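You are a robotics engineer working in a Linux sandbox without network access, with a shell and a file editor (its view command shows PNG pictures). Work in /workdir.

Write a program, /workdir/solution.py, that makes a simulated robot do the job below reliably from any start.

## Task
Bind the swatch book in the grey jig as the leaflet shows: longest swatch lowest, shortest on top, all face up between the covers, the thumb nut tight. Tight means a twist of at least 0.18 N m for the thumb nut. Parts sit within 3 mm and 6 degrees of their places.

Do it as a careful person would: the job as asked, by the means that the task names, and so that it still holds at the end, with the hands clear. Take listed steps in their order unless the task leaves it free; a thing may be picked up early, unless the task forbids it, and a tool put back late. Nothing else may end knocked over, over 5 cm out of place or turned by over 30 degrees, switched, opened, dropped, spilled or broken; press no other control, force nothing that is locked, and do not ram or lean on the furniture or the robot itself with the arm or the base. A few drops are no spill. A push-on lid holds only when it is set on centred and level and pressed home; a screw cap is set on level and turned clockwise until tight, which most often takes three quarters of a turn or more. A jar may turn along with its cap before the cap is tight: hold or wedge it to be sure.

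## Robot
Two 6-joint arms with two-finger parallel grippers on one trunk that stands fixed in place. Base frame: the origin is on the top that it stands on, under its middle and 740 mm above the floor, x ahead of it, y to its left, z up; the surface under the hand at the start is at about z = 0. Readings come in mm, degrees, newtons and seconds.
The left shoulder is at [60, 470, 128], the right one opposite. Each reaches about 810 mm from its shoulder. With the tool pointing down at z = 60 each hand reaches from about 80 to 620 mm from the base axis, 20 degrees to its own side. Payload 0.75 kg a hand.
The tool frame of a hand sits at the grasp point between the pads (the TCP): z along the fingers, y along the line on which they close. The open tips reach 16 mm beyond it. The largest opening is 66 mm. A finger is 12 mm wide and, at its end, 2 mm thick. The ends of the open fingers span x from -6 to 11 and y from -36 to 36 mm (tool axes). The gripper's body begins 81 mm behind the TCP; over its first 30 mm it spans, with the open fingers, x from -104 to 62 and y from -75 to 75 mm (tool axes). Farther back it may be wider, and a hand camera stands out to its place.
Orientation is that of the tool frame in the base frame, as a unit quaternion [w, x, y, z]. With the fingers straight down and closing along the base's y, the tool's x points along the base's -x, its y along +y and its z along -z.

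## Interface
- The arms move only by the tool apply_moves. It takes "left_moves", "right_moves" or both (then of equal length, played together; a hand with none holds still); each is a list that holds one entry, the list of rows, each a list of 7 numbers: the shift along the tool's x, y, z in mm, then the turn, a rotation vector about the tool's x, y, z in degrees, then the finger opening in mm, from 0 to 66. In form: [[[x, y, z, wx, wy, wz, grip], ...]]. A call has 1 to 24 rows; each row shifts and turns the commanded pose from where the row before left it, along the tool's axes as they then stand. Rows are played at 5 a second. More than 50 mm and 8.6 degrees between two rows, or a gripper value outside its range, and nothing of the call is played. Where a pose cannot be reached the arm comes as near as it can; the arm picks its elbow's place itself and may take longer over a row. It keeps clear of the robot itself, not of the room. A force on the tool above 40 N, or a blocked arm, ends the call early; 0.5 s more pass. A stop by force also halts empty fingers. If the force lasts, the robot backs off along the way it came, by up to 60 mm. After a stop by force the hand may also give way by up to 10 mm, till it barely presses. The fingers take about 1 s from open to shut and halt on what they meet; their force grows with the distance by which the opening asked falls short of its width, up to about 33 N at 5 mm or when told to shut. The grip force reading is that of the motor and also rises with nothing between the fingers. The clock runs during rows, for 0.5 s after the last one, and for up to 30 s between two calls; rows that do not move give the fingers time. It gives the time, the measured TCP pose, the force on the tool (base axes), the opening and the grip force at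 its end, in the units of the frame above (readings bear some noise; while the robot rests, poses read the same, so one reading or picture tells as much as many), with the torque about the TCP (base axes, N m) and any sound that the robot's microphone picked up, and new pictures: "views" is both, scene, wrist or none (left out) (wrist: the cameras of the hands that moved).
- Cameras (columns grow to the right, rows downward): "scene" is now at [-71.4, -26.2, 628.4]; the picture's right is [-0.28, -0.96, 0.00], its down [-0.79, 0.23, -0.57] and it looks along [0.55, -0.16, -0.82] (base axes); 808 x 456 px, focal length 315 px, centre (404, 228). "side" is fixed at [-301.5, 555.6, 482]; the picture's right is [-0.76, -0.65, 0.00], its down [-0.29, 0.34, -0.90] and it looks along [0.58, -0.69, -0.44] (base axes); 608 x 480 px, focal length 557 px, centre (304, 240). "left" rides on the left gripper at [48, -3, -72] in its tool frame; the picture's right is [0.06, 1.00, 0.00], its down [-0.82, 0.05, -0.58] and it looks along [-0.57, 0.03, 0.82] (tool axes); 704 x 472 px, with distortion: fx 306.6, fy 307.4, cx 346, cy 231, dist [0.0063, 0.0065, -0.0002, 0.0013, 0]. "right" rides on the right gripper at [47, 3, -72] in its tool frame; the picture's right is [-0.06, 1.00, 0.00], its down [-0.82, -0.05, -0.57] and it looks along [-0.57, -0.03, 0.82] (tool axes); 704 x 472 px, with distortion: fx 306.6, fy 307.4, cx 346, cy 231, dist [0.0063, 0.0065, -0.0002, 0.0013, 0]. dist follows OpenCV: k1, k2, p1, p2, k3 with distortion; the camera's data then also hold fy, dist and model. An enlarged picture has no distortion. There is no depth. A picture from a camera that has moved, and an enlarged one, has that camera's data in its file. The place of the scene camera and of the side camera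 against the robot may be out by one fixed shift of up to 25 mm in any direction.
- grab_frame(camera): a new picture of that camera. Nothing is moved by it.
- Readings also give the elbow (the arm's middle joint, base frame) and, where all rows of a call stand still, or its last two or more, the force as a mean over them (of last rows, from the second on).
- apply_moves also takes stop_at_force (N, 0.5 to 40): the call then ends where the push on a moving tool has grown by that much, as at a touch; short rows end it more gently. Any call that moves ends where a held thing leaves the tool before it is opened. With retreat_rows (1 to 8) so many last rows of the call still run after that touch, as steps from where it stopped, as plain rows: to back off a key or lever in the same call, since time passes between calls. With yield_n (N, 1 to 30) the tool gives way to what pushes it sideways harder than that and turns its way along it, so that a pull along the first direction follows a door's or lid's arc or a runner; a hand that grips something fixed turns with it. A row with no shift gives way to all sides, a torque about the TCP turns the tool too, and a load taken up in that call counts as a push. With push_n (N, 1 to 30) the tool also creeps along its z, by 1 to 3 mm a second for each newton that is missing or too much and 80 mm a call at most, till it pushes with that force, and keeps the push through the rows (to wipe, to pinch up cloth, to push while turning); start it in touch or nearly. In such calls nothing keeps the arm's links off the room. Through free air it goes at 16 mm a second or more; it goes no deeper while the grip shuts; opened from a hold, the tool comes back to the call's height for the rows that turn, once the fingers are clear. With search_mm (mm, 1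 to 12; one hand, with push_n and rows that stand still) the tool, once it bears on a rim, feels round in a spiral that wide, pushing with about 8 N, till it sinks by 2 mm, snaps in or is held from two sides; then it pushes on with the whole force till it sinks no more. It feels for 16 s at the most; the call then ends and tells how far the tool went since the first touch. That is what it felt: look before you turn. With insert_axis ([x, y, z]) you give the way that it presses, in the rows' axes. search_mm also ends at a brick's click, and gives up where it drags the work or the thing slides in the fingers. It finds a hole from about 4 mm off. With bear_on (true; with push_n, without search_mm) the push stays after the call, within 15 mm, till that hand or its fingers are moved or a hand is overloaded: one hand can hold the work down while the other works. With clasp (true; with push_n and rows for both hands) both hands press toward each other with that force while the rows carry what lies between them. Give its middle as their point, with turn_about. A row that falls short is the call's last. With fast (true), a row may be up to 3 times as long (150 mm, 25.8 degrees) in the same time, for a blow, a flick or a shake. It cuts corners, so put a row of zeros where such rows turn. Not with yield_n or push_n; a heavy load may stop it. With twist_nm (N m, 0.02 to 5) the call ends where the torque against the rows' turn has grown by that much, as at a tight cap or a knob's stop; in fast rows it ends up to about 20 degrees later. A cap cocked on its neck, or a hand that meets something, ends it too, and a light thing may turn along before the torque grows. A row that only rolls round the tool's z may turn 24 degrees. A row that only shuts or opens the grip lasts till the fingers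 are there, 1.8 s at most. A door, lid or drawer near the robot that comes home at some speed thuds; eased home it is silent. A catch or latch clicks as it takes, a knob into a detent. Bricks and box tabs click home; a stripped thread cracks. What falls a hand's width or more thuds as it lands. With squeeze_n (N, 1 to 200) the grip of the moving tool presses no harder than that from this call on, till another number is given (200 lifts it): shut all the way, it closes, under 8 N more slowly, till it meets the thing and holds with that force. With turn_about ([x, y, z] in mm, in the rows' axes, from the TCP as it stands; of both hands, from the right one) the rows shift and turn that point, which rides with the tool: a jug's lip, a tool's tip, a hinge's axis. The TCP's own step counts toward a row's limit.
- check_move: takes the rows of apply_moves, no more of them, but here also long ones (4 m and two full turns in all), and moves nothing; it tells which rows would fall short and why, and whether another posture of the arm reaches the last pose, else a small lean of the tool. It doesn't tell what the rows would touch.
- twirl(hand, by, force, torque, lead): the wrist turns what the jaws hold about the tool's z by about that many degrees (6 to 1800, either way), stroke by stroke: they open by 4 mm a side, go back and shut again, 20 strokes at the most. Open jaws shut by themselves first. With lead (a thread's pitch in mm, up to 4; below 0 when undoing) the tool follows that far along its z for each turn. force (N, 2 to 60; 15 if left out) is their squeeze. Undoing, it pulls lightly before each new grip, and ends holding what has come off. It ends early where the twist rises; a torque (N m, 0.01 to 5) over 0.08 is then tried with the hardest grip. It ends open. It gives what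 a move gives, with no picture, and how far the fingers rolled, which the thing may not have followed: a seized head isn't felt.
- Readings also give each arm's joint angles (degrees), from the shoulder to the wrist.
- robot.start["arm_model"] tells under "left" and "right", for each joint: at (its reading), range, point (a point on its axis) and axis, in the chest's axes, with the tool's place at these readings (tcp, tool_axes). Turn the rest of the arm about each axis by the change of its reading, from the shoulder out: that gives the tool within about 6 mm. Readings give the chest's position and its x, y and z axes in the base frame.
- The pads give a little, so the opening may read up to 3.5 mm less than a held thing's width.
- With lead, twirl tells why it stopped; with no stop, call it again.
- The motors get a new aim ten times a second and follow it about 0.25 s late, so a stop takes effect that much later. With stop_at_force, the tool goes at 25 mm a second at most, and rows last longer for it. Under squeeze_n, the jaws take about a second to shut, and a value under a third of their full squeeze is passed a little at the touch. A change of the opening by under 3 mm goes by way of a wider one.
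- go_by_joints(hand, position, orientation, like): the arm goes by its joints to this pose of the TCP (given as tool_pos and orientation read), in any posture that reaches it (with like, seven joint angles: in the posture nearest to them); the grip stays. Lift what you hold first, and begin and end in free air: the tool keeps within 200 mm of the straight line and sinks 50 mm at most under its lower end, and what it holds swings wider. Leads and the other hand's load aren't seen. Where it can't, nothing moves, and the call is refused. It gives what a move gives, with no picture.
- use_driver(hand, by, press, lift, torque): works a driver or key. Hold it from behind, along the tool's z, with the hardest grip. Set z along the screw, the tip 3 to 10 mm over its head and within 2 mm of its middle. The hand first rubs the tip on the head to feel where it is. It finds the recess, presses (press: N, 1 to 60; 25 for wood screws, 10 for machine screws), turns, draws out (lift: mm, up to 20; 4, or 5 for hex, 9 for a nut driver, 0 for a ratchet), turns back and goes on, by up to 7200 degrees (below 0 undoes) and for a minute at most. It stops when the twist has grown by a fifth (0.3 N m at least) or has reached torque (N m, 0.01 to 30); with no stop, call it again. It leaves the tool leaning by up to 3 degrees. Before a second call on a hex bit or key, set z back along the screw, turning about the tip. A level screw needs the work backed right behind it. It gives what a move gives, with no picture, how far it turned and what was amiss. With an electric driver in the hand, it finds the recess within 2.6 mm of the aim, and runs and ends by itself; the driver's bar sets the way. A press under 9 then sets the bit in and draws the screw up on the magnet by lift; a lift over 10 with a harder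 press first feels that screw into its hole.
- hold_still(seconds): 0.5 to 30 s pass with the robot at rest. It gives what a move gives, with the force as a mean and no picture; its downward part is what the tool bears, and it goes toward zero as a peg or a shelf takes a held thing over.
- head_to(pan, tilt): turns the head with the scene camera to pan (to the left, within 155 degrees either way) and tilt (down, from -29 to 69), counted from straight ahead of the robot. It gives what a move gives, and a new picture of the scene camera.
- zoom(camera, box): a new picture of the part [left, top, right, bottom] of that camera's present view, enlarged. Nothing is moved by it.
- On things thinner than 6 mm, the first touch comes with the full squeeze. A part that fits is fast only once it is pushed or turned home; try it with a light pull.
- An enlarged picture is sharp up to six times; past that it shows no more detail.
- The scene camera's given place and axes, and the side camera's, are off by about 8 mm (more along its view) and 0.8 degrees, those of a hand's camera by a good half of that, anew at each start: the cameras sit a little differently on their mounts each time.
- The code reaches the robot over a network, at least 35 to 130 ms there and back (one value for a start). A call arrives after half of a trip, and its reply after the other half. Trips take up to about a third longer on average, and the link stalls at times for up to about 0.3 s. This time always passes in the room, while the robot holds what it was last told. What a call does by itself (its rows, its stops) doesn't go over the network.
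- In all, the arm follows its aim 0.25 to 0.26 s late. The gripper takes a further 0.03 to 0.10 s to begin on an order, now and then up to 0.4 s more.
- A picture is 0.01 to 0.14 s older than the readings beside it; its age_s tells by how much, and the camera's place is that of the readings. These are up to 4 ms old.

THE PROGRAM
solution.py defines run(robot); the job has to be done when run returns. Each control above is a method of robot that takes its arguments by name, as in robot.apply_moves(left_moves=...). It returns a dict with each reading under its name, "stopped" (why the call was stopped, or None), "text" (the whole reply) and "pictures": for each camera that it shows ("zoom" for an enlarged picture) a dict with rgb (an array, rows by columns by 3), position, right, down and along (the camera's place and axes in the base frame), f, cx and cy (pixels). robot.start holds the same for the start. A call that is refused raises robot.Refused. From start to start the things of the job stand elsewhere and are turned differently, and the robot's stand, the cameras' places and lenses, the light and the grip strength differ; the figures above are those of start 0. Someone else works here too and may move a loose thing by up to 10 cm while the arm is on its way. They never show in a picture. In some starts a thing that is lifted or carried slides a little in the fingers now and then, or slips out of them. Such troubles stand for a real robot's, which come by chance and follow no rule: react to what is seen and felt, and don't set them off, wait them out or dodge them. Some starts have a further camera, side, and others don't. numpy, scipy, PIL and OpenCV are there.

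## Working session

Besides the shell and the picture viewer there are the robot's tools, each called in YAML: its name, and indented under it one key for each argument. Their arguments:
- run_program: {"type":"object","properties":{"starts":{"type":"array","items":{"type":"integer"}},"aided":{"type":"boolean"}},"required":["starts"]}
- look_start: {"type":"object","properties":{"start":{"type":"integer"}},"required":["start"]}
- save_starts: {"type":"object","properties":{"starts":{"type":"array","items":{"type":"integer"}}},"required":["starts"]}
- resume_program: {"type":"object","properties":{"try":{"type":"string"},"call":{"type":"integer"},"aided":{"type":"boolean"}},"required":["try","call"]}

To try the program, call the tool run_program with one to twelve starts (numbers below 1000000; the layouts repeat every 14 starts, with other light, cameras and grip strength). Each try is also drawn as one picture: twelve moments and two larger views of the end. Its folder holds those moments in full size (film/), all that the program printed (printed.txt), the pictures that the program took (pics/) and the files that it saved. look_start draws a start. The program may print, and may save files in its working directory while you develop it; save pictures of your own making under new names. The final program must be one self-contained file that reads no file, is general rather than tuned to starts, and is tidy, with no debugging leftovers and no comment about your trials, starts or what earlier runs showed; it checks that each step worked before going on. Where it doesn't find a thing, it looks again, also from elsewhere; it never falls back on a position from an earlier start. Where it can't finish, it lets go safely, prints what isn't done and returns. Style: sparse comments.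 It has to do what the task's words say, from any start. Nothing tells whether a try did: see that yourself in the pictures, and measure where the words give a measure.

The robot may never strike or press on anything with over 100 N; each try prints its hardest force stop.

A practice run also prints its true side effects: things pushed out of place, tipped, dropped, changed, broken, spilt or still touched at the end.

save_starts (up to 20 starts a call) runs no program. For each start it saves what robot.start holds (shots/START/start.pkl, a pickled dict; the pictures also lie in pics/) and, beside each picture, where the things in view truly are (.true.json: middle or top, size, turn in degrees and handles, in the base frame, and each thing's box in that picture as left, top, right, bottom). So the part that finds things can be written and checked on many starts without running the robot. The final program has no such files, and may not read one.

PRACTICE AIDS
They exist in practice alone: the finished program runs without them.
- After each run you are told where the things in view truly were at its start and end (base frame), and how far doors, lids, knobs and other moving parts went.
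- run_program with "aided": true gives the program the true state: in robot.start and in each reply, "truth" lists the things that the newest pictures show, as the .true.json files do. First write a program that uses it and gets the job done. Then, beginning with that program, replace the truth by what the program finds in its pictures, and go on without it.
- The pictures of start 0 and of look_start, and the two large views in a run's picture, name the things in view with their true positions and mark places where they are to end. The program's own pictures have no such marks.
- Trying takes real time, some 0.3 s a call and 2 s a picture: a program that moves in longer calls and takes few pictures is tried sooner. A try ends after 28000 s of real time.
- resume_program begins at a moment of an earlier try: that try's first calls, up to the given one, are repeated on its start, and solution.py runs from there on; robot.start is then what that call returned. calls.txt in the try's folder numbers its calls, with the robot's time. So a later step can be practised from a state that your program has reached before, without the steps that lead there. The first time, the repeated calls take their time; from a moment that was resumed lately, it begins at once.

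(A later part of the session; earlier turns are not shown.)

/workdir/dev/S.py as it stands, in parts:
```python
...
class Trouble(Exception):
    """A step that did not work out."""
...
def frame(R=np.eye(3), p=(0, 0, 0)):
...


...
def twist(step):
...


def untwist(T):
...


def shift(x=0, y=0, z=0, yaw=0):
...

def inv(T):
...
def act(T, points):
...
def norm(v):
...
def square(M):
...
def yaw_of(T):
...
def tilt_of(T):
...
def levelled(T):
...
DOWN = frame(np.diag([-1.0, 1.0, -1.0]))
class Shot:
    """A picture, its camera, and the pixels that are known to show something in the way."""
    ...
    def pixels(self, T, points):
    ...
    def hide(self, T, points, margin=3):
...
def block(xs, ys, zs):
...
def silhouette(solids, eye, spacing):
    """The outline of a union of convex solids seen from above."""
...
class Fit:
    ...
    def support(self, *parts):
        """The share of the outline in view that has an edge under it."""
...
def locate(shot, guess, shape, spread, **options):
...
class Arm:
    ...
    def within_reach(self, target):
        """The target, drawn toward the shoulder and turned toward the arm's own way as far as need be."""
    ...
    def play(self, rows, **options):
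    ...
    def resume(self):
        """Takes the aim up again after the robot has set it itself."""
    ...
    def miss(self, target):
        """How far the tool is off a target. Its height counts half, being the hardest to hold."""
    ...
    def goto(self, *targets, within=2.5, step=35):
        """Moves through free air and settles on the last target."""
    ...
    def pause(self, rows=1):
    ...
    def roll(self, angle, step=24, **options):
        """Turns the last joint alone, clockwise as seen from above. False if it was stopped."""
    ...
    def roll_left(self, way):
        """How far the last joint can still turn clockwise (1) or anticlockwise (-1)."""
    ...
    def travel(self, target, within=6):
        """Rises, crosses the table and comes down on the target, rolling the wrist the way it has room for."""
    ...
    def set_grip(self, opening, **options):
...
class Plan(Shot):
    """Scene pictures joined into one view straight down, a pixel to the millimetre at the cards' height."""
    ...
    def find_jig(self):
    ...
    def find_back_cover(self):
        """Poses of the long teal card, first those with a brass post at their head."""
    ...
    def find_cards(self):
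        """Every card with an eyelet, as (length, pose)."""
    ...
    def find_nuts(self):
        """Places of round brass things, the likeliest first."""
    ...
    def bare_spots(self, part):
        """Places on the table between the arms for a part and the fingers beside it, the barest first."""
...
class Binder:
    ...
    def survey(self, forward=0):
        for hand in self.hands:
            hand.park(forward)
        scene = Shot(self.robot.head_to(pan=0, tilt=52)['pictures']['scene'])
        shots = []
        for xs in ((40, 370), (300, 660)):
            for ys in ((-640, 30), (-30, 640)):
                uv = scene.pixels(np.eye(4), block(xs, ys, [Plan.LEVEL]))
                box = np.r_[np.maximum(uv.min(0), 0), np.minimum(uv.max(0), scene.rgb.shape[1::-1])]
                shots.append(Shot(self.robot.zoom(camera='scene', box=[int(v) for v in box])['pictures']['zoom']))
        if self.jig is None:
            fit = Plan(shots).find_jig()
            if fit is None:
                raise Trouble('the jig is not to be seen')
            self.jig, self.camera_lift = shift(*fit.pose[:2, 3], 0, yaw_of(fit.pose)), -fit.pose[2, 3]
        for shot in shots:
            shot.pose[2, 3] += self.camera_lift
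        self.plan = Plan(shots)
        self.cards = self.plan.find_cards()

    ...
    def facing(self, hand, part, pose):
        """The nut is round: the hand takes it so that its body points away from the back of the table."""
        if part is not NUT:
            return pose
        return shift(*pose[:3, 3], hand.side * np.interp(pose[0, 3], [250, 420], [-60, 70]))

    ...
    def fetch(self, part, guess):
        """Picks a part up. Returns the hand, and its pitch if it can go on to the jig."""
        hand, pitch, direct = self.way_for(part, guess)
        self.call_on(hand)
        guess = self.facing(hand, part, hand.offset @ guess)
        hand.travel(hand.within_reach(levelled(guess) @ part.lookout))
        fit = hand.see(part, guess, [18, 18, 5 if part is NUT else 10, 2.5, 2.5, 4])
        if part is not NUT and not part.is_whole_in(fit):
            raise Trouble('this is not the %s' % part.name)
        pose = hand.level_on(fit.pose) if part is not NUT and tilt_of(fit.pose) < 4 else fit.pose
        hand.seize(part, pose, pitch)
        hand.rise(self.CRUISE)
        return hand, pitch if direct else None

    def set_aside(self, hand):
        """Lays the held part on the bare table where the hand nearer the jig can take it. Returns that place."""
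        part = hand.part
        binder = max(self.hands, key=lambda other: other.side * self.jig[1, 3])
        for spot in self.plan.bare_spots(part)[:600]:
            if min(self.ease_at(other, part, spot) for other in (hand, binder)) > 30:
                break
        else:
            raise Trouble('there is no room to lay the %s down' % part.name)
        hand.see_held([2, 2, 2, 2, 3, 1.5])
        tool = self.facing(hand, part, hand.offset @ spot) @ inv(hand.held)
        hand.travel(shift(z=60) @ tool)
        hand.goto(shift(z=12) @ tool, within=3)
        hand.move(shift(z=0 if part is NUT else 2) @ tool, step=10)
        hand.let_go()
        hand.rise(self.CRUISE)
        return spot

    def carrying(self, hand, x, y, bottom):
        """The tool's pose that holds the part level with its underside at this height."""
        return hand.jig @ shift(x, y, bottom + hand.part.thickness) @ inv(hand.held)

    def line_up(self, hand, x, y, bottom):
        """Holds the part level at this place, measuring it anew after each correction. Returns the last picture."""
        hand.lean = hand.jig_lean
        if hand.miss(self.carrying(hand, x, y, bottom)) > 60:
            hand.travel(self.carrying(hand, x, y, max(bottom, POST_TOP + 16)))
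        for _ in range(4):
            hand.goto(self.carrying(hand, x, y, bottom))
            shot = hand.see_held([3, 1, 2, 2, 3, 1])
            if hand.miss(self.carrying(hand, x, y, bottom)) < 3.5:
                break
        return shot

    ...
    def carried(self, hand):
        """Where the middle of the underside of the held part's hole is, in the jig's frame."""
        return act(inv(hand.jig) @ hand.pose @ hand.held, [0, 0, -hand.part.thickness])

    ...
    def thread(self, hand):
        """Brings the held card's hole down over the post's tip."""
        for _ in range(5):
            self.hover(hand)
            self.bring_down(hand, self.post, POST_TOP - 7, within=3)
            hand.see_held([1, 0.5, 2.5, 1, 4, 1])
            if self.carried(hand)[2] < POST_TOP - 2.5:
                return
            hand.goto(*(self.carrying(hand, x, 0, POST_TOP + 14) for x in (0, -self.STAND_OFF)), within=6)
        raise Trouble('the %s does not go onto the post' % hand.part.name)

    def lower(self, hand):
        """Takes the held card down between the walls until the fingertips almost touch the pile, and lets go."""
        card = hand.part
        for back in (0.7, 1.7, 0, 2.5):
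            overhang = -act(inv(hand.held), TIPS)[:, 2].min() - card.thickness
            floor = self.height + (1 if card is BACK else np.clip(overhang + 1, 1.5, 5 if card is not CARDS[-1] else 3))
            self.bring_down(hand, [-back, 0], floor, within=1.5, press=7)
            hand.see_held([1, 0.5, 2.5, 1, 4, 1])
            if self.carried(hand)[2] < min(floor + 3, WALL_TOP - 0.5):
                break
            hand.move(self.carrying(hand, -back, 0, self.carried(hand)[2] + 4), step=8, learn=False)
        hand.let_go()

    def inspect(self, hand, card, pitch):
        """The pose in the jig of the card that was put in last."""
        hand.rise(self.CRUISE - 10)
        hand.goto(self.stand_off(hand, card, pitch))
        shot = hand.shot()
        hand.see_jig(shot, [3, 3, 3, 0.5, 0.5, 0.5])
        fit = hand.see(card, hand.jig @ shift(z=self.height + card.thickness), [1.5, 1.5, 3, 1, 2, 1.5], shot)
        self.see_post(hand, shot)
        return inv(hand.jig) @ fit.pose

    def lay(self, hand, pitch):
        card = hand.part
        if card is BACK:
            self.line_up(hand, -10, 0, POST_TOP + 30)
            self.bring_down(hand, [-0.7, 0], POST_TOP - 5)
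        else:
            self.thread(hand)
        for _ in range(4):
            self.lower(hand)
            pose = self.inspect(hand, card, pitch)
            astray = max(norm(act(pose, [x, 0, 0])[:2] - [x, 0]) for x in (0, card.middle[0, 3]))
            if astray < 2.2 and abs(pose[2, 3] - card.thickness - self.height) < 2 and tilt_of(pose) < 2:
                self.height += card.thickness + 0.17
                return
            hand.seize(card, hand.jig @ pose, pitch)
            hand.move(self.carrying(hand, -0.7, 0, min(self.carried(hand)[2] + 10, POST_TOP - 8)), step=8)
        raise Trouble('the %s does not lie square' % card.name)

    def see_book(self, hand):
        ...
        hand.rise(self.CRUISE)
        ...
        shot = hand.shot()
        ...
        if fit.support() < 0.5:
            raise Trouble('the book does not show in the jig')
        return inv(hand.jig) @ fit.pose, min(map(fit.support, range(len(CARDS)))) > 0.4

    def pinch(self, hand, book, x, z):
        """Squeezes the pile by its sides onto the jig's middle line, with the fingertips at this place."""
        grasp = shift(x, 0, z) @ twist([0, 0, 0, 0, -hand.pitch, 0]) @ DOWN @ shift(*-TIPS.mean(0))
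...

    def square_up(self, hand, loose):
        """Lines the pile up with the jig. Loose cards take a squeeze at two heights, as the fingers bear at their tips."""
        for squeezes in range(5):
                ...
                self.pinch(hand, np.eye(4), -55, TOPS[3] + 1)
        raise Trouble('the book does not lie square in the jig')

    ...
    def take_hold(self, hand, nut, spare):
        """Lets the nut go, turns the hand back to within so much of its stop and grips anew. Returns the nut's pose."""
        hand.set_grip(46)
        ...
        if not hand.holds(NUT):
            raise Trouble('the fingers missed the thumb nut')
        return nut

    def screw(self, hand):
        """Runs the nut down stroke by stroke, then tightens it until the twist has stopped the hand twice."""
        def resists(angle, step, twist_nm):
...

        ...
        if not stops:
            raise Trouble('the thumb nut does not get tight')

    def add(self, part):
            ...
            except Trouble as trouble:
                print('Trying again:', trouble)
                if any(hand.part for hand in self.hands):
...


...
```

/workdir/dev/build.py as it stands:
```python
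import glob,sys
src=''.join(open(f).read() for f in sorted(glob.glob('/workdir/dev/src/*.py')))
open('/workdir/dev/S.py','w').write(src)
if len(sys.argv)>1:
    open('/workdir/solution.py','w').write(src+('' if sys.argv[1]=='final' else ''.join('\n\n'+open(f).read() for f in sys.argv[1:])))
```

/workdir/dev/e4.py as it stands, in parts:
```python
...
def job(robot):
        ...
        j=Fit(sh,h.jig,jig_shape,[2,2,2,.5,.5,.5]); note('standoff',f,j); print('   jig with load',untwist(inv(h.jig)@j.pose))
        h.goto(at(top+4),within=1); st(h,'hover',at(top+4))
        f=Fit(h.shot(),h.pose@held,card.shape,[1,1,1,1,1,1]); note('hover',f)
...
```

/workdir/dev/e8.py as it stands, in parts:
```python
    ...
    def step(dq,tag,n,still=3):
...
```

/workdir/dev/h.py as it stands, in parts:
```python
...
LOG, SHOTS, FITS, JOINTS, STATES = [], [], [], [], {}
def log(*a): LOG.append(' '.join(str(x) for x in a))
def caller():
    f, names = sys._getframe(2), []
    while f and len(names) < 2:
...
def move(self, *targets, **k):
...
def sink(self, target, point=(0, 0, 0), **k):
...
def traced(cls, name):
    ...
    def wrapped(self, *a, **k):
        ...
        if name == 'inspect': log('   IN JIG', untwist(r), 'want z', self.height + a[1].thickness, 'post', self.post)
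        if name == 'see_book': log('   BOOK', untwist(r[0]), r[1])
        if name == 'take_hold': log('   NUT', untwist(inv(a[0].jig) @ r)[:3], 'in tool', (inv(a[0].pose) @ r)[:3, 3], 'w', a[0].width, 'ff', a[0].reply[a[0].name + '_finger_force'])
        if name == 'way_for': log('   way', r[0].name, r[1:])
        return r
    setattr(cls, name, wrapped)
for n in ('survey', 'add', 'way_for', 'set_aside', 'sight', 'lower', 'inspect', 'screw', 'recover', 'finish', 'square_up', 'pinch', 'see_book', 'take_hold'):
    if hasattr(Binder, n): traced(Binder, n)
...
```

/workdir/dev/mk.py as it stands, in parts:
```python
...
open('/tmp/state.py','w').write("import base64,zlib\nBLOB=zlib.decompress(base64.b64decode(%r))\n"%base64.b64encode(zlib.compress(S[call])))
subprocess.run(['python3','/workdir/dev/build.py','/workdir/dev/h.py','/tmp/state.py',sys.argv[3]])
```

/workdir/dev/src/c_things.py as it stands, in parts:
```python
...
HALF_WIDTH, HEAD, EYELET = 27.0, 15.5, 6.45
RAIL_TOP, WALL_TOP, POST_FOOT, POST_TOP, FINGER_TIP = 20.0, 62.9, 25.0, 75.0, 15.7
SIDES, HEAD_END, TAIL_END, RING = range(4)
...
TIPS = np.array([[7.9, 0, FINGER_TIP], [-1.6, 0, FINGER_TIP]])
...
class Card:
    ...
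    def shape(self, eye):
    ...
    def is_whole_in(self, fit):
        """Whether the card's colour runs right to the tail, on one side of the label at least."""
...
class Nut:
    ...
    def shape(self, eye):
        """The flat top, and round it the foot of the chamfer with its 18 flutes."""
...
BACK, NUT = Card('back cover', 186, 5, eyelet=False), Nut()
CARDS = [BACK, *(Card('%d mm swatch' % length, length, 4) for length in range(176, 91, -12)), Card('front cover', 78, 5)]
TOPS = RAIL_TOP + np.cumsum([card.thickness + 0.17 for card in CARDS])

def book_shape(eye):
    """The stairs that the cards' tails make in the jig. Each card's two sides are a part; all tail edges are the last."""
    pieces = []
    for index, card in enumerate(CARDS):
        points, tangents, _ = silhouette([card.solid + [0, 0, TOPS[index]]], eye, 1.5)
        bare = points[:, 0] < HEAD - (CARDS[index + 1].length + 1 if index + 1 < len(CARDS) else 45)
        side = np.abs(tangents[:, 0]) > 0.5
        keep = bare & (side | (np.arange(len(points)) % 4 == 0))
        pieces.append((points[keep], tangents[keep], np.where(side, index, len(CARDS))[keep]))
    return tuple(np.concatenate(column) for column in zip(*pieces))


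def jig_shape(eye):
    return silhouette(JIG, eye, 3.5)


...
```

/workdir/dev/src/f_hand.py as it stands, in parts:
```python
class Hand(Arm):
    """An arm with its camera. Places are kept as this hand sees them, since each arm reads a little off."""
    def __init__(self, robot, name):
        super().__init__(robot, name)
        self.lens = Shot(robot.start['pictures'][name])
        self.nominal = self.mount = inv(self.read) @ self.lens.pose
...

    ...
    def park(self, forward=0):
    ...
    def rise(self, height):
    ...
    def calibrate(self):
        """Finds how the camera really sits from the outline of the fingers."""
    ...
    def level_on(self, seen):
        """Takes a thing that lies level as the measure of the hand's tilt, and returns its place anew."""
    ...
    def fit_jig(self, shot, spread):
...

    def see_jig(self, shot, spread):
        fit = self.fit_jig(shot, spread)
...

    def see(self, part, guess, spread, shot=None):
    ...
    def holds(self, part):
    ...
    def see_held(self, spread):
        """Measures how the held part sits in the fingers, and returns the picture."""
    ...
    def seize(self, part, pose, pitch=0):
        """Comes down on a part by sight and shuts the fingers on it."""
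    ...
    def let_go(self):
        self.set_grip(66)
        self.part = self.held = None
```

View /workdir/pics/m.png

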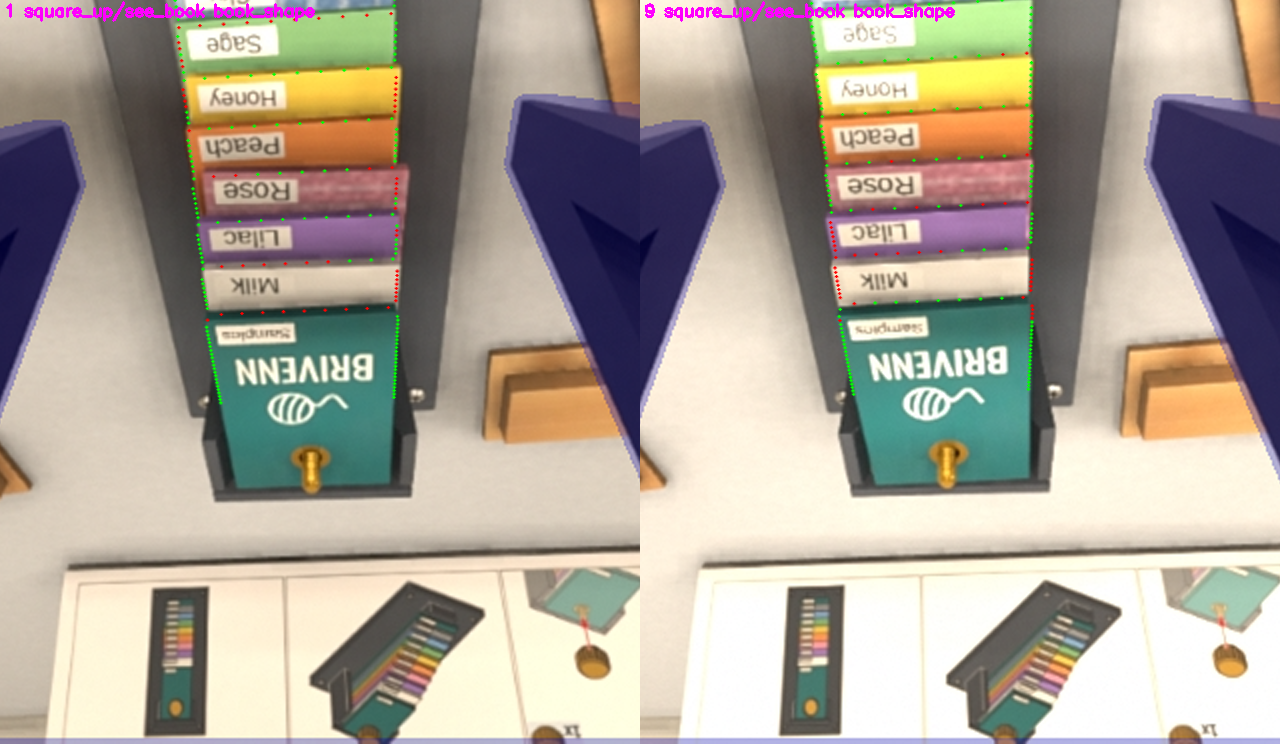

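```bash
cd /workdir/dev; python3 - <<'E'
p='src/c_things.py'; s=open(p).read()
a=s.index('def book_shape(eye):'); b=s.index('def jig_shape(eye):')
s=s[:a]+'''def book_shape(eye):
    """The stairs that the tails of the cards make in the jig."""
    pieces = []
    for card, top, covered in zip(CARDS, TOPS, [card.length for card in CARDS[1:]] + [44]):
        points, tangents, _ = silhouette([card.solid + [0, 0, top]], eye, 1.5)
        side = np.abs(tangents[:, 0]) > 0.5
        keep = (points[:, 0] < HEAD - covered - 1) & (side | (np.arange(len(points)) % 4 == 0))
        pieces.append((points[keep], tangents[keep], np.where(side, SIDES, TAIL_END)[keep]))
    return tuple(np.concatenate(column) for column in zip(*pieces))


'''+s[b:]
open(p,'w').write(s)
E
cat > src/g_job.py <<'E'


class Binder:
    STAND_OFF, CRUISE = 46, 105
    VANTAGES = [(0, 0, 52), (-110, 0, 48), (90, 0, 56)]

    def __init__(self, robot):
        self.robot = robot
        self.hands = [Hand(robot, 'left'), Hand(robot, 'right')]
        self.jig = self.plan = self.cards = self.nut = self.fitter = None
        self.camera_lift = self.surveys = 0
        self.post = np.zeros(2)
        self.height = RAIL_TOP

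    def survey(self):
        """Maps the table from the head, each time with the head and the arms placed differently."""
        forward, pan, tilt = self.VANTAGES[self.surveys % len(self.VANTAGES)]
        self.surveys += 1
        for hand in self.hands:
            hand.park(forward)
        scene = Shot(self.robot.head_to(pan=pan, tilt=tilt)['pictures']['scene'])
        shots = []
        for xs in ((40, 370), (300, 660)):
            for ys in ((-640, 30), (-30, 640)):
                uv = scene.pixels(np.eye(4), block(xs, ys, [Plan.LEVEL]))
                box = np.r_[np.maximum(uv.min(0), 0), np.minimum(uv.max(0), scene.rgb.shape[1::-1])]
                shots.append(Shot(self.robot.zoom(camera='scene', box=[int(v) for v in box])['pictures']['zoom']))
        if self.jig is None:
            fit = Plan(shots).find_jig()
            if fit is None:
                raise Trouble('the jig is not to be seen')
            self.jig, self.camera_lift = shift(*fit.pose[:2, 3], 0, yaw_of(fit.pose)), -fit.pose[2, 3]
        for shot in shots:
            shot.pose[2, 3] += self.camera_lift
        self.plan = Plan(shots)
        self.cards = self.plan.find_cards()
        if self.nut is None:
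            self.nut = next(iter(self.plan.find_nuts()), None)

    def prepare(self):
        for hand in self.hands:
            hand.calibrate()
        self.jig = None
        self.survey()
        for hand in self.hands:
            self.call_on(hand)
            hand.jig = self.jig
            hand.travel(hand.within_reach(self.jig @ shift(-120, 0, 130) @ DOWN))
            hand.see_jig(hand.shot(), [20, 20, 10, 2.5, 2.5, 3])
            hand.offset = shift(*(hand.jig[:3, 3] - self.jig[:3, 3]))
            hand.pitch = next((pitch for pitch, least in ((0, 42), (10, 42), (20, 28))
                               if self.ease_at_jig(hand, CARDS[1], pitch) > least), None)
            if hand.pitch is not None:
                hand.travel(self.stand_off(hand, CARDS[1]), within=3)
                hand.see_jig(hand.shot(), [6, 6, 6, 1, 1, 1])

    def call_on(self, hand):
        for other in self.hands:
            if other is not hand:
                other.park()

    def nearest(self):
        return max(self.hands, key=lambda hand: hand.side * self.jig[1, 3])

    def whereabouts(self, part, missed):
        """The likeliest place of a part on the map, leaving places where it was missed for last."""
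        if part is BACK:
            places = self.plan.find_back_cover()
        elif part is NUT:
            places = [pose for pose in self.plan.find_nuts() if self.nut is None or norm((pose - self.nut)[:2, 3]) < 250]
        else:
            places = [pose for length, pose in sorted(self.cards, key=lambda card: abs(card[0] - part.length))
                      if abs(length - part.length) < 18 and norm((pose - self.jig)[:2, 3]) > 45]
        if not places:
            raise Trouble('the %s is not to be seen' % part.name)
        return min(places, key=lambda pose: sum(norm((pose - miss)[:2, 3]) < 15 for miss in missed))

    def facing(self, hand, part, pose):
        """The nut is round: the hand takes it so that its body points away from the back of the table."""
        if part is not NUT:
            return pose
        return shift(*pose[:3, 3], hand.side * np.interp(pose[0, 3], [250, 420], [-60, 70]))

    def ease_at(self, hand, part, pose, pitch=0):
        tool = self.facing(hand, part, hand.offset @ pose) @ part.grasp(pitch)
        return hand.ease(tool, shift(z=80) @ tool)

    def ease_at_jig(self, hand, part, pitch):
        return hand.ease(*(hand.jig @ shift(z=z) @ part.grasp(pitch) for z in (RAIL_TOP, POST_TOP + 25)))

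    def way_for(self, part, pose):
        """The hand to take a part with, and whether that hand reaches the jig with it too."""
        def ease(hand):
            if hand.pitch is None:
                return 0
            return min(self.ease_at(hand, part, pose, hand.pitch), self.ease_at_jig(hand, part, hand.pitch))

        hand = max(self.hands, key=ease)
        if ease(hand) > 24:
            return hand, True
        return max(self.hands, key=lambda hand: self.ease_at(hand, part, pose)), False

    def fetch(self, part, guess):
        """Picks a part up. Returns the hand, and whether it can go on to the jig."""
        hand, direct = self.way_for(part, guess)
        self.call_on(hand)
        guess = self.facing(hand, part, hand.offset @ guess)
        hand.travel(hand.within_reach(levelled(guess) @ part.lookout))
        fit = hand.see(part, guess, [18, 18, 5 if part is NUT else 10, 2.5, 2.5, 4])
        if part is not NUT and not part.is_whole_in(fit):
            raise Trouble('this is not the %s' % part.name)
        pose = hand.level_on(fit.pose) if part is not NUT and tilt_of(fit.pose) < 4 else fit.pose
        hand.seize(part, pose, hand.pitch if direct else 0)
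        hand.rise(self.CRUISE)
        return hand, direct

    def set_aside(self, hand):
        """Lays the held part on the bare table where the hand nearer the jig can take it. Returns that place."""
        part, taker = hand.part, self.nearest()
        hand.see_held([2, 2, 2, 2, 3, 1.5])
        for spot in self.plan.bare_spots(part)[:600]:
            tool = self.facing(hand, part, hand.offset @ spot) @ inv(hand.held)
            if min(hand.ease(tool, shift(z=80) @ tool), self.ease_at(taker, part, spot, taker.pitch)) > 35:
                break
        else:
            raise Trouble('there is no room to lay the %s down' % part.name)
        hand.travel(shift(z=70) @ tool)
        hand.goto(shift(z=20) @ tool, within=4)
        hand.sink(shift(z=0 if part is NUT else 1.5) @ tool, within=3, press=7)
        hand.let_go()
        hand.rise(self.CRUISE)
        return spot

    def stand_off(self, hand, part):
        return hand.jig @ shift(-self.STAND_OFF, 0, POST_TOP + part.thickness) @ part.grasp(hand.pitch)

    def carrying(self, hand, x, y, bottom):
        """The tool's pose that holds the part level with its underside at this height."""
        return hand.jig @ shift(x, y, bottom + hand.part.thickness) @ inv(hand.held)

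    def carried(self, hand):
        """Where the middle of the underside of the held part's hole is, in the jig's frame."""
        return act(inv(hand.jig) @ hand.pose @ hand.held, [0, 0, -hand.part.thickness])

    def bring_down(self, hand, place, bottom, **options):
        hole = act(hand.held, [0, 0, -hand.part.thickness])
        return hand.sink(self.carrying(hand, *place, bottom), hole, **options)

    def line_up(self, hand, x, y, bottom):
        """Holds the part level at this place, measuring it anew after each correction. Returns the last picture."""
        hand.lean = hand.jig_lean
        if hand.miss(self.carrying(hand, x, y, bottom)) > 60:
            hand.travel(self.carrying(hand, x, y, max(bottom, POST_TOP + 16)))
        for _ in range(4):
            hand.goto(self.carrying(hand, x, y, bottom))
            shot = hand.see_held([3, 1, 2, 2, 3, 1])
            if hand.miss(self.carrying(hand, x, y, bottom)) < 3.5:
                break
        return shot

    def see_post(self, hand, shot):
        fit = locate(shot, hand.jig @ shift(*self.post / 2, POST_TOP), tip_shape, [2.5, 2, 0, 0, 0, 0],
                     gaps=(1.5, 1, 0.7, 0.5), count=400)
        if fit.support() > 0.75 and fit.outline.seen.mean() > 0.45:
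            self.post = (inv(hand.jig) @ fit.pose)[:2, 3]

    def hover(self, hand):
        """Measures the held part and the post in one picture, then holds the hole right over the tip."""
        shot = self.line_up(hand, -self.STAND_OFF, 0, POST_TOP)
        shot.hide(hand.pose @ hand.held, hand.part.solid)
        hand.update_jig(shot)
        self.see_post(hand, shot)
        hand.goto(*(self.carrying(hand, x, self.post[1], POST_TOP + 18) for x in (-self.STAND_OFF, self.post[0])), within=4)
        hand.see_held([1, 0.5, 1, 0.7, 1.5, 0.7])
        self.bring_down(hand, self.post, POST_TOP + 4, within=0.6)

    def thread(self, hand):
        """Brings the held part's hole down over the post's tip. The nut, which has little play, feels its way."""
        for _ in range(5):
            self.hover(hand)
            if hand.part is NUT:
                hand.play(hand.pause(6), push_n=5, search_mm=4)
                hand.resume()
            else:
                self.bring_down(hand, self.post, POST_TOP - 7, within=3)
            hand.see_held([1, 0.5, 2.5, 1, 4, 1])
            if self.carried(hand)[2] < POST_TOP - 2.5:
                return
            hand.goto(*(self.carrying(hand, x, 0, POST_TOP + 14) for x in (0, -self.STAND_OFF)), within=6)
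        raise Trouble('the %s does not go onto the post' % hand.part.name)

    def put_in(self, hand):
        if hand.part is BACK:
            self.line_up(hand, -10, 0, POST_TOP + 30)
            self.bring_down(hand, [-0.7, 0], POST_TOP - 5)
        else:
            self.thread(hand)
        self.fitter = hand

    def lower(self, hand):
        """Takes the held card down between the walls until the fingertips almost touch the pile, and lets go."""
        card = hand.part
        for back in (0.7, 1.7, 0, 2.5):
            overhang = -act(inv(hand.held), TIPS)[:, 2].min() - card.thickness
            floor = self.height + (1 if card is BACK else np.clip(overhang + 1, 1.5, 5 if card is not CARDS[-1] else 3))
            self.bring_down(hand, [-back, 0], floor, within=1.5, press=7)
            hand.see_held([1, 0.5, 2.5, 1, 4, 1])
            if self.carried(hand)[2] < min(floor + 3, WALL_TOP - 0.5):
                break
            hand.move(self.carrying(hand, -back, 0, self.carried(hand)[2] + 4), step=8, learn=False)
        hand.let_go()

    def inspect(self, hand, card):
        """The pose in the jig of the card that was put in last."""
        hand.rise(self.CRUISE - 10)
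        hand.goto(self.stand_off(hand, card))
        shot = hand.shot()
        hand.see_jig(shot, [3, 3, 3, 0.5, 0.5, 0.5])
        fit = hand.see(card, hand.jig @ shift(z=self.height + card.thickness), [1.5, 1.5, 3, 1, 2, 1.5], shot)
        self.see_post(hand, shot)
        return inv(hand.jig) @ fit.pose

    def settle(self, hand, card):
        """Lowers the card onto the pile and takes it again until it lies flat and square."""
        for _ in range(4):
            if hand.part:
                self.lower(hand)
            pose = self.inspect(hand, card)
            gap = pose[2, 3] - card.thickness - self.height
            if gap < -2.3:
                self.fitter = None
                raise Trouble('the %s is not in the jig' % card.name)
            aside = act(pose, [-60, 0, 0])[1]
            if max(norm(pose[:2, 3]), abs(aside)) < 2.4 and gap < 2 and tilt_of(pose) < 2:
                self.height += card.thickness + 0.17
                return
            hand.seize(card, hand.jig @ pose, hand.pitch)
            hand.move(self.carrying(hand, -0.7, 0, min(self.carried(hand)[2] + 10, POST_TOP - 8)), step=8)
        raise Trouble('the %s does not lie square' % card.name)

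    def see_book(self, hand):
        """The pile's pose in the jig."""
        hand.rise(self.CRUISE)
        hand.travel(hand.within_reach(hand.jig @ shift(-135, 0, 125) @ DOWN))
        shot = hand.shot()
        hand.see_jig(shot, [4, 4, 4, 1, 1, 1])
        fit = locate(shot, hand.jig, book_shape, [2.5, 0.7, 0.7, 0, 0, 2.5], gaps=(3, 2, 1.4, 1), rate=crispness)
        if fit.support() < 0.4:
            raise Trouble('the book does not show in the jig')
        return inv(hand.jig) @ fit.pose

    def pinch(self, hand, book, x, z):
        """Squeezes the pile by its sides onto the jig's middle line, with the fingertips at this place."""
        grasp = shift(x, 0, z) @ twist([0, 0, 0, 0, -hand.pitch, 0]) @ DOWN @ shift(*-TIPS.mean(0))
        hand.goto(hand.jig @ book @ shift(z=TOPS[-1] + 12 - z) @ grasp, within=3)
        hand.update_jig(hand.shot())
        if hand.sink(hand.jig @ book @ grasp, TIPS.mean(0), within=1.5, press=7):
            hand.sink(hand.jig @ shift(book[0, 3]) @ grasp, TIPS.mean(0), within=0.7)
            hand.set_grip(0)
            if book[0, 3] < -1:
                hand.move(hand.jig @ shift(0.5) @ grasp, step=8, learn=False)
            hand.let_go()
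        hand.rise(self.CRUISE)

    def square_up(self, loose):
        """Lines the pile up with the jig. Loose cards take a squeeze at two heights, as the fingers bear at their tips."""
        hand, marks = self.nearest(), np.array([[0, 0, 0], [-80, 0, 0]])
        self.call_on(hand)
        for squeezes in range(5):
            book = self.see_book(hand)
            if norm(act(book, marks) - marks).max() < 1.3 + 0.25 * squeezes and (squeezes or not loose):
                return
            self.pinch(hand, book, -100, RAIL_TOP + 2)
            if loose:
                self.pinch(hand, np.eye(4), -52, TOPS[5])
        raise Trouble('the book does not lie square in the jig')

    def take_hold(self, hand, nut, spare):
        """Lets the nut go, turns the hand back to within so much of its stop and grips anew. Returns the nut's pose."""
        hand.part = None
        hand.set_grip(46)
        hand.roll(spare - hand.roll_left(-1))
        nut = hand.see(NUT, shift(*nut[:3, 3], yaw_of(hand.pose @ DOWN)), [2, 2, 3]).pose
        grasp, pads = nut @ NUT.grasp(), (0, 0, 10)
        for _ in range(3):
            if hand.miss(grasp) > 3.5 or hand.pose[2, 3] < grasp[2, 3] - 2.5:
                hand.goto(shift(z=8) @ grasp)
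            hand.sink(grasp, pads, within=1.2)
            if norm((act(hand.pose, pads) - act(grasp, pads))[:2]) < 1.6:
                break
        hand.set_grip(0)
        if not hand.holds(NUT):
            raise Trouble('the fingers missed the thumb nut')
        return nut

    def screw(self, hand):
        """Runs the nut down stroke by stroke, then tightens it until the twist has stopped the hand twice."""
        def resists(angle, step, twist_nm):
            return not hand.roll(angle, step, twist_nm=twist_nm) and 'torque' in hand.reply['stopped']

        nut = hand.jig @ shift(*self.post, POST_TOP - 6 + NUT.thickness)
        if hand.part:
            resists(min(hand.roll_left(1), 90), 14, 0.1)
        else:
            hand.travel(nut @ shift(z=30) @ NUT.grasp())
            nut = hand.see(NUT, nut, [5, 5, 5]).pose
        levels, seated, stops = [0.28, 0.28, 0.26, 0.24, 0.22, 0.21], False, 0
        for _ in range(24):
            nut = self.take_hold(hand, nut, 35 if seated else 0)
            gap = (inv(hand.jig) @ nut)[2, 3] - NUT.thickness - self.height
            if not seated or gap > 3:
                seated = resists(hand.roll_left(1), 14, 0.1)
                continue
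            stops += resists(60, 3, levels.pop(0))
            if stops == 2 or not levels:
                break
        hand.let_go()
        hand.rise(self.CRUISE + 15)
        if not stops:
            raise Trouble('the thumb nut does not get tight')

    def recover(self):
        """Frees the hands after a mishap. Returns the place where a held part was laid down, if any."""
        place = None
        for hand in self.hands:
            try:
                if hand.part and hand.holds(hand.part) and hand is not self.fitter:
                    hand.rise(self.CRUISE)
                    place = self.set_aside(hand)
            finally:
                hand.let_go()
                hand.rise(self.CRUISE)
        return place

    def add(self, part):
        """Finds a part and fits it, starting afresh after whatever goes wrong."""
        self.fitter, place, missed, stale = None, None, [], False
        for _ in range(10):
            try:
                if self.fitter is None:
                    if place is None:
                        if stale:
                            self.survey()
                        place = self.whereabouts(part, missed)
                    missed.append(place)
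                    hand, direct = self.fetch(part, place)
                    if not direct:
                        place = self.set_aside(hand)
                        continue
                    self.put_in(hand)
                return self.screw(self.fitter) if part is NUT else self.settle(self.fitter, part)
            except Trouble as trouble:
                print('Trying again:', trouble)
                place, stale = self.recover(), True
        raise Trouble('the %s could not be fitted' % part.name)


def persist(step, *arguments):
    for left in (2, 1, 0):
        try:
            return step(*arguments)
        except Trouble as trouble:
            if not left:
                raise
            print('Trying again:', trouble)


def run(robot):
    binder = Binder(robot)
    undone = CARDS + [NUT]
    try:
        persist(binder.prepare)
        while undone:
            if undone[0] is NUT:
                persist(binder.square_up, True)
            binder.add(undone[0])
            undone.pop(0)
        persist(binder.square_up, False)
        print('The swatch book is bound.')
    except (Trouble, robot.Refused) as trouble:
        print('Not done: %s. Still to be fitted: %s.' % (trouble, ', '.join(part.name for part in undone) or 'nothing'))
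    for hand in binder.hands:
        try:
            hand.let_go()
            hand.rise(binder.CRUISE)
            hand.park()
        except (Trouble, robot.Refused) as trouble:
            print('Could not withdraw:', trouble)
E
python3 - <<'E'
p='/workdir/dev/src/f_hand.py'; s=open(p).read()
s=s.replace('''    def see_jig(self, shot, spread):''','''    def update_jig(self, shot):
        fit = self.fit_jig(shot, [4, 4, 4, 0.4, 0.4, 0.4])
        if fit.support() > 0.6:
            self.jig = fit.pose

    def see_jig(self, shot, spread):''')
s=s.replace('''        self.set_grip(66)
        self.part = self.held = None''','''        if self.grip < 66:
            self.set_grip(66)
        self.part = self.held = None''')
open(p,'w').write(s)
p='/workdir/dev/h.py'; s=open(p).read()
s=s.replace("log('   BOOK', untwist(r[0]), r[1])","log('   BOOK', untwist(r))").replace("'sight', ","'hover', ")
s=s.replace("def log(*a): LOG.append(' '.join(str(x) for x in a))","def log(*a): LOG.append(' '.join(str(x) for x in a))\n_print = print\ndef print(*a): _print(*a); log('PRINT', *a)")
s=s.replace("        if name == 'way_for'","        if name == 'set_aside': log('   SPOT', untwist(r))\n        if name == 'way_for'")
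open(p,'w').write(s)
E
python3 build.py; ls ../runs/007_start0 ../runs/007_start0/pics | head -30; sed -n 1,25p t8.py
```

```text
../runs/007_start0:
calls.txt
film
film.png
pics
printed.txt
solution.py

../runs/007_start0/pics:
000_left.json
000_left.png
000_right.json
000_right.png
000_scene.json
000_scene.png
000_side.json
000_side.png
from dbg import *
def rect(sh,T,xs,ys,s=10,gain=2.2):
    y,x=np.mgrid[ys[1]:ys[0]:-1/s,xs[0]:xs[1]:1/s]
    im=(gain*sample(sh.rgb,sh.pixels(T,np.stack([x,y,0*x],-1)),cv2.INTER_CUBIC)).clip(0,255).astype(np.uint8)
    for k in range(int(np.ceil(xs[0]/5))*5,int(xs[1]),5):
        im[::8,int((k-xs[0])*s)]=(255,0,0); cv2.putText(im,str(k),(int((k-xs[0])*s)-10,12),0,.35,(255,255,0))
    for k in range(int(np.ceil(ys[0]/5))*5,int(ys[1]),5):
        im[min(int((ys[1]-k)*s),len(im)-1),::8]=(255,0,0); cv2.putText(im,str(k),(0,int((ys[1]-k)*s)+4),0,.35,(255,255,0))
    return im
L=pickle.load(open('../runs/004_start3/log.pkl','rb')); ims=[]
for i,xs in ((5,(-200,-155)),(8,(-200,-155)),(11,(-200,-155)),(12,(-15,30)),(14,(-15,30)),(16,(-15,30))):
    sh=Shot(list(L[i]['pictures'].values())[0])
    if i==11: hide_fingers(sh,tool_of(L[i],'left'),67)
    f=locate(sh,shift(377),jig_shape,[15,15,15,1,1,1]); print(i,untwist(f.pose),f.support(),inv(f.pose)@sh.pose[:,3])
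    ims.append(rect(sh,f.pose@shift(z=19),xs,(-40,5),10))
sheet(ims,3)
```

```bash
cd /workdir/dev; python3 build.py h.py; python3 -c "import ast;ast.parse(open('/workdir/solution.py').read())"; python3 -m pyflakes S.py 2>/dev/null | head
```

```text
(no output)
```

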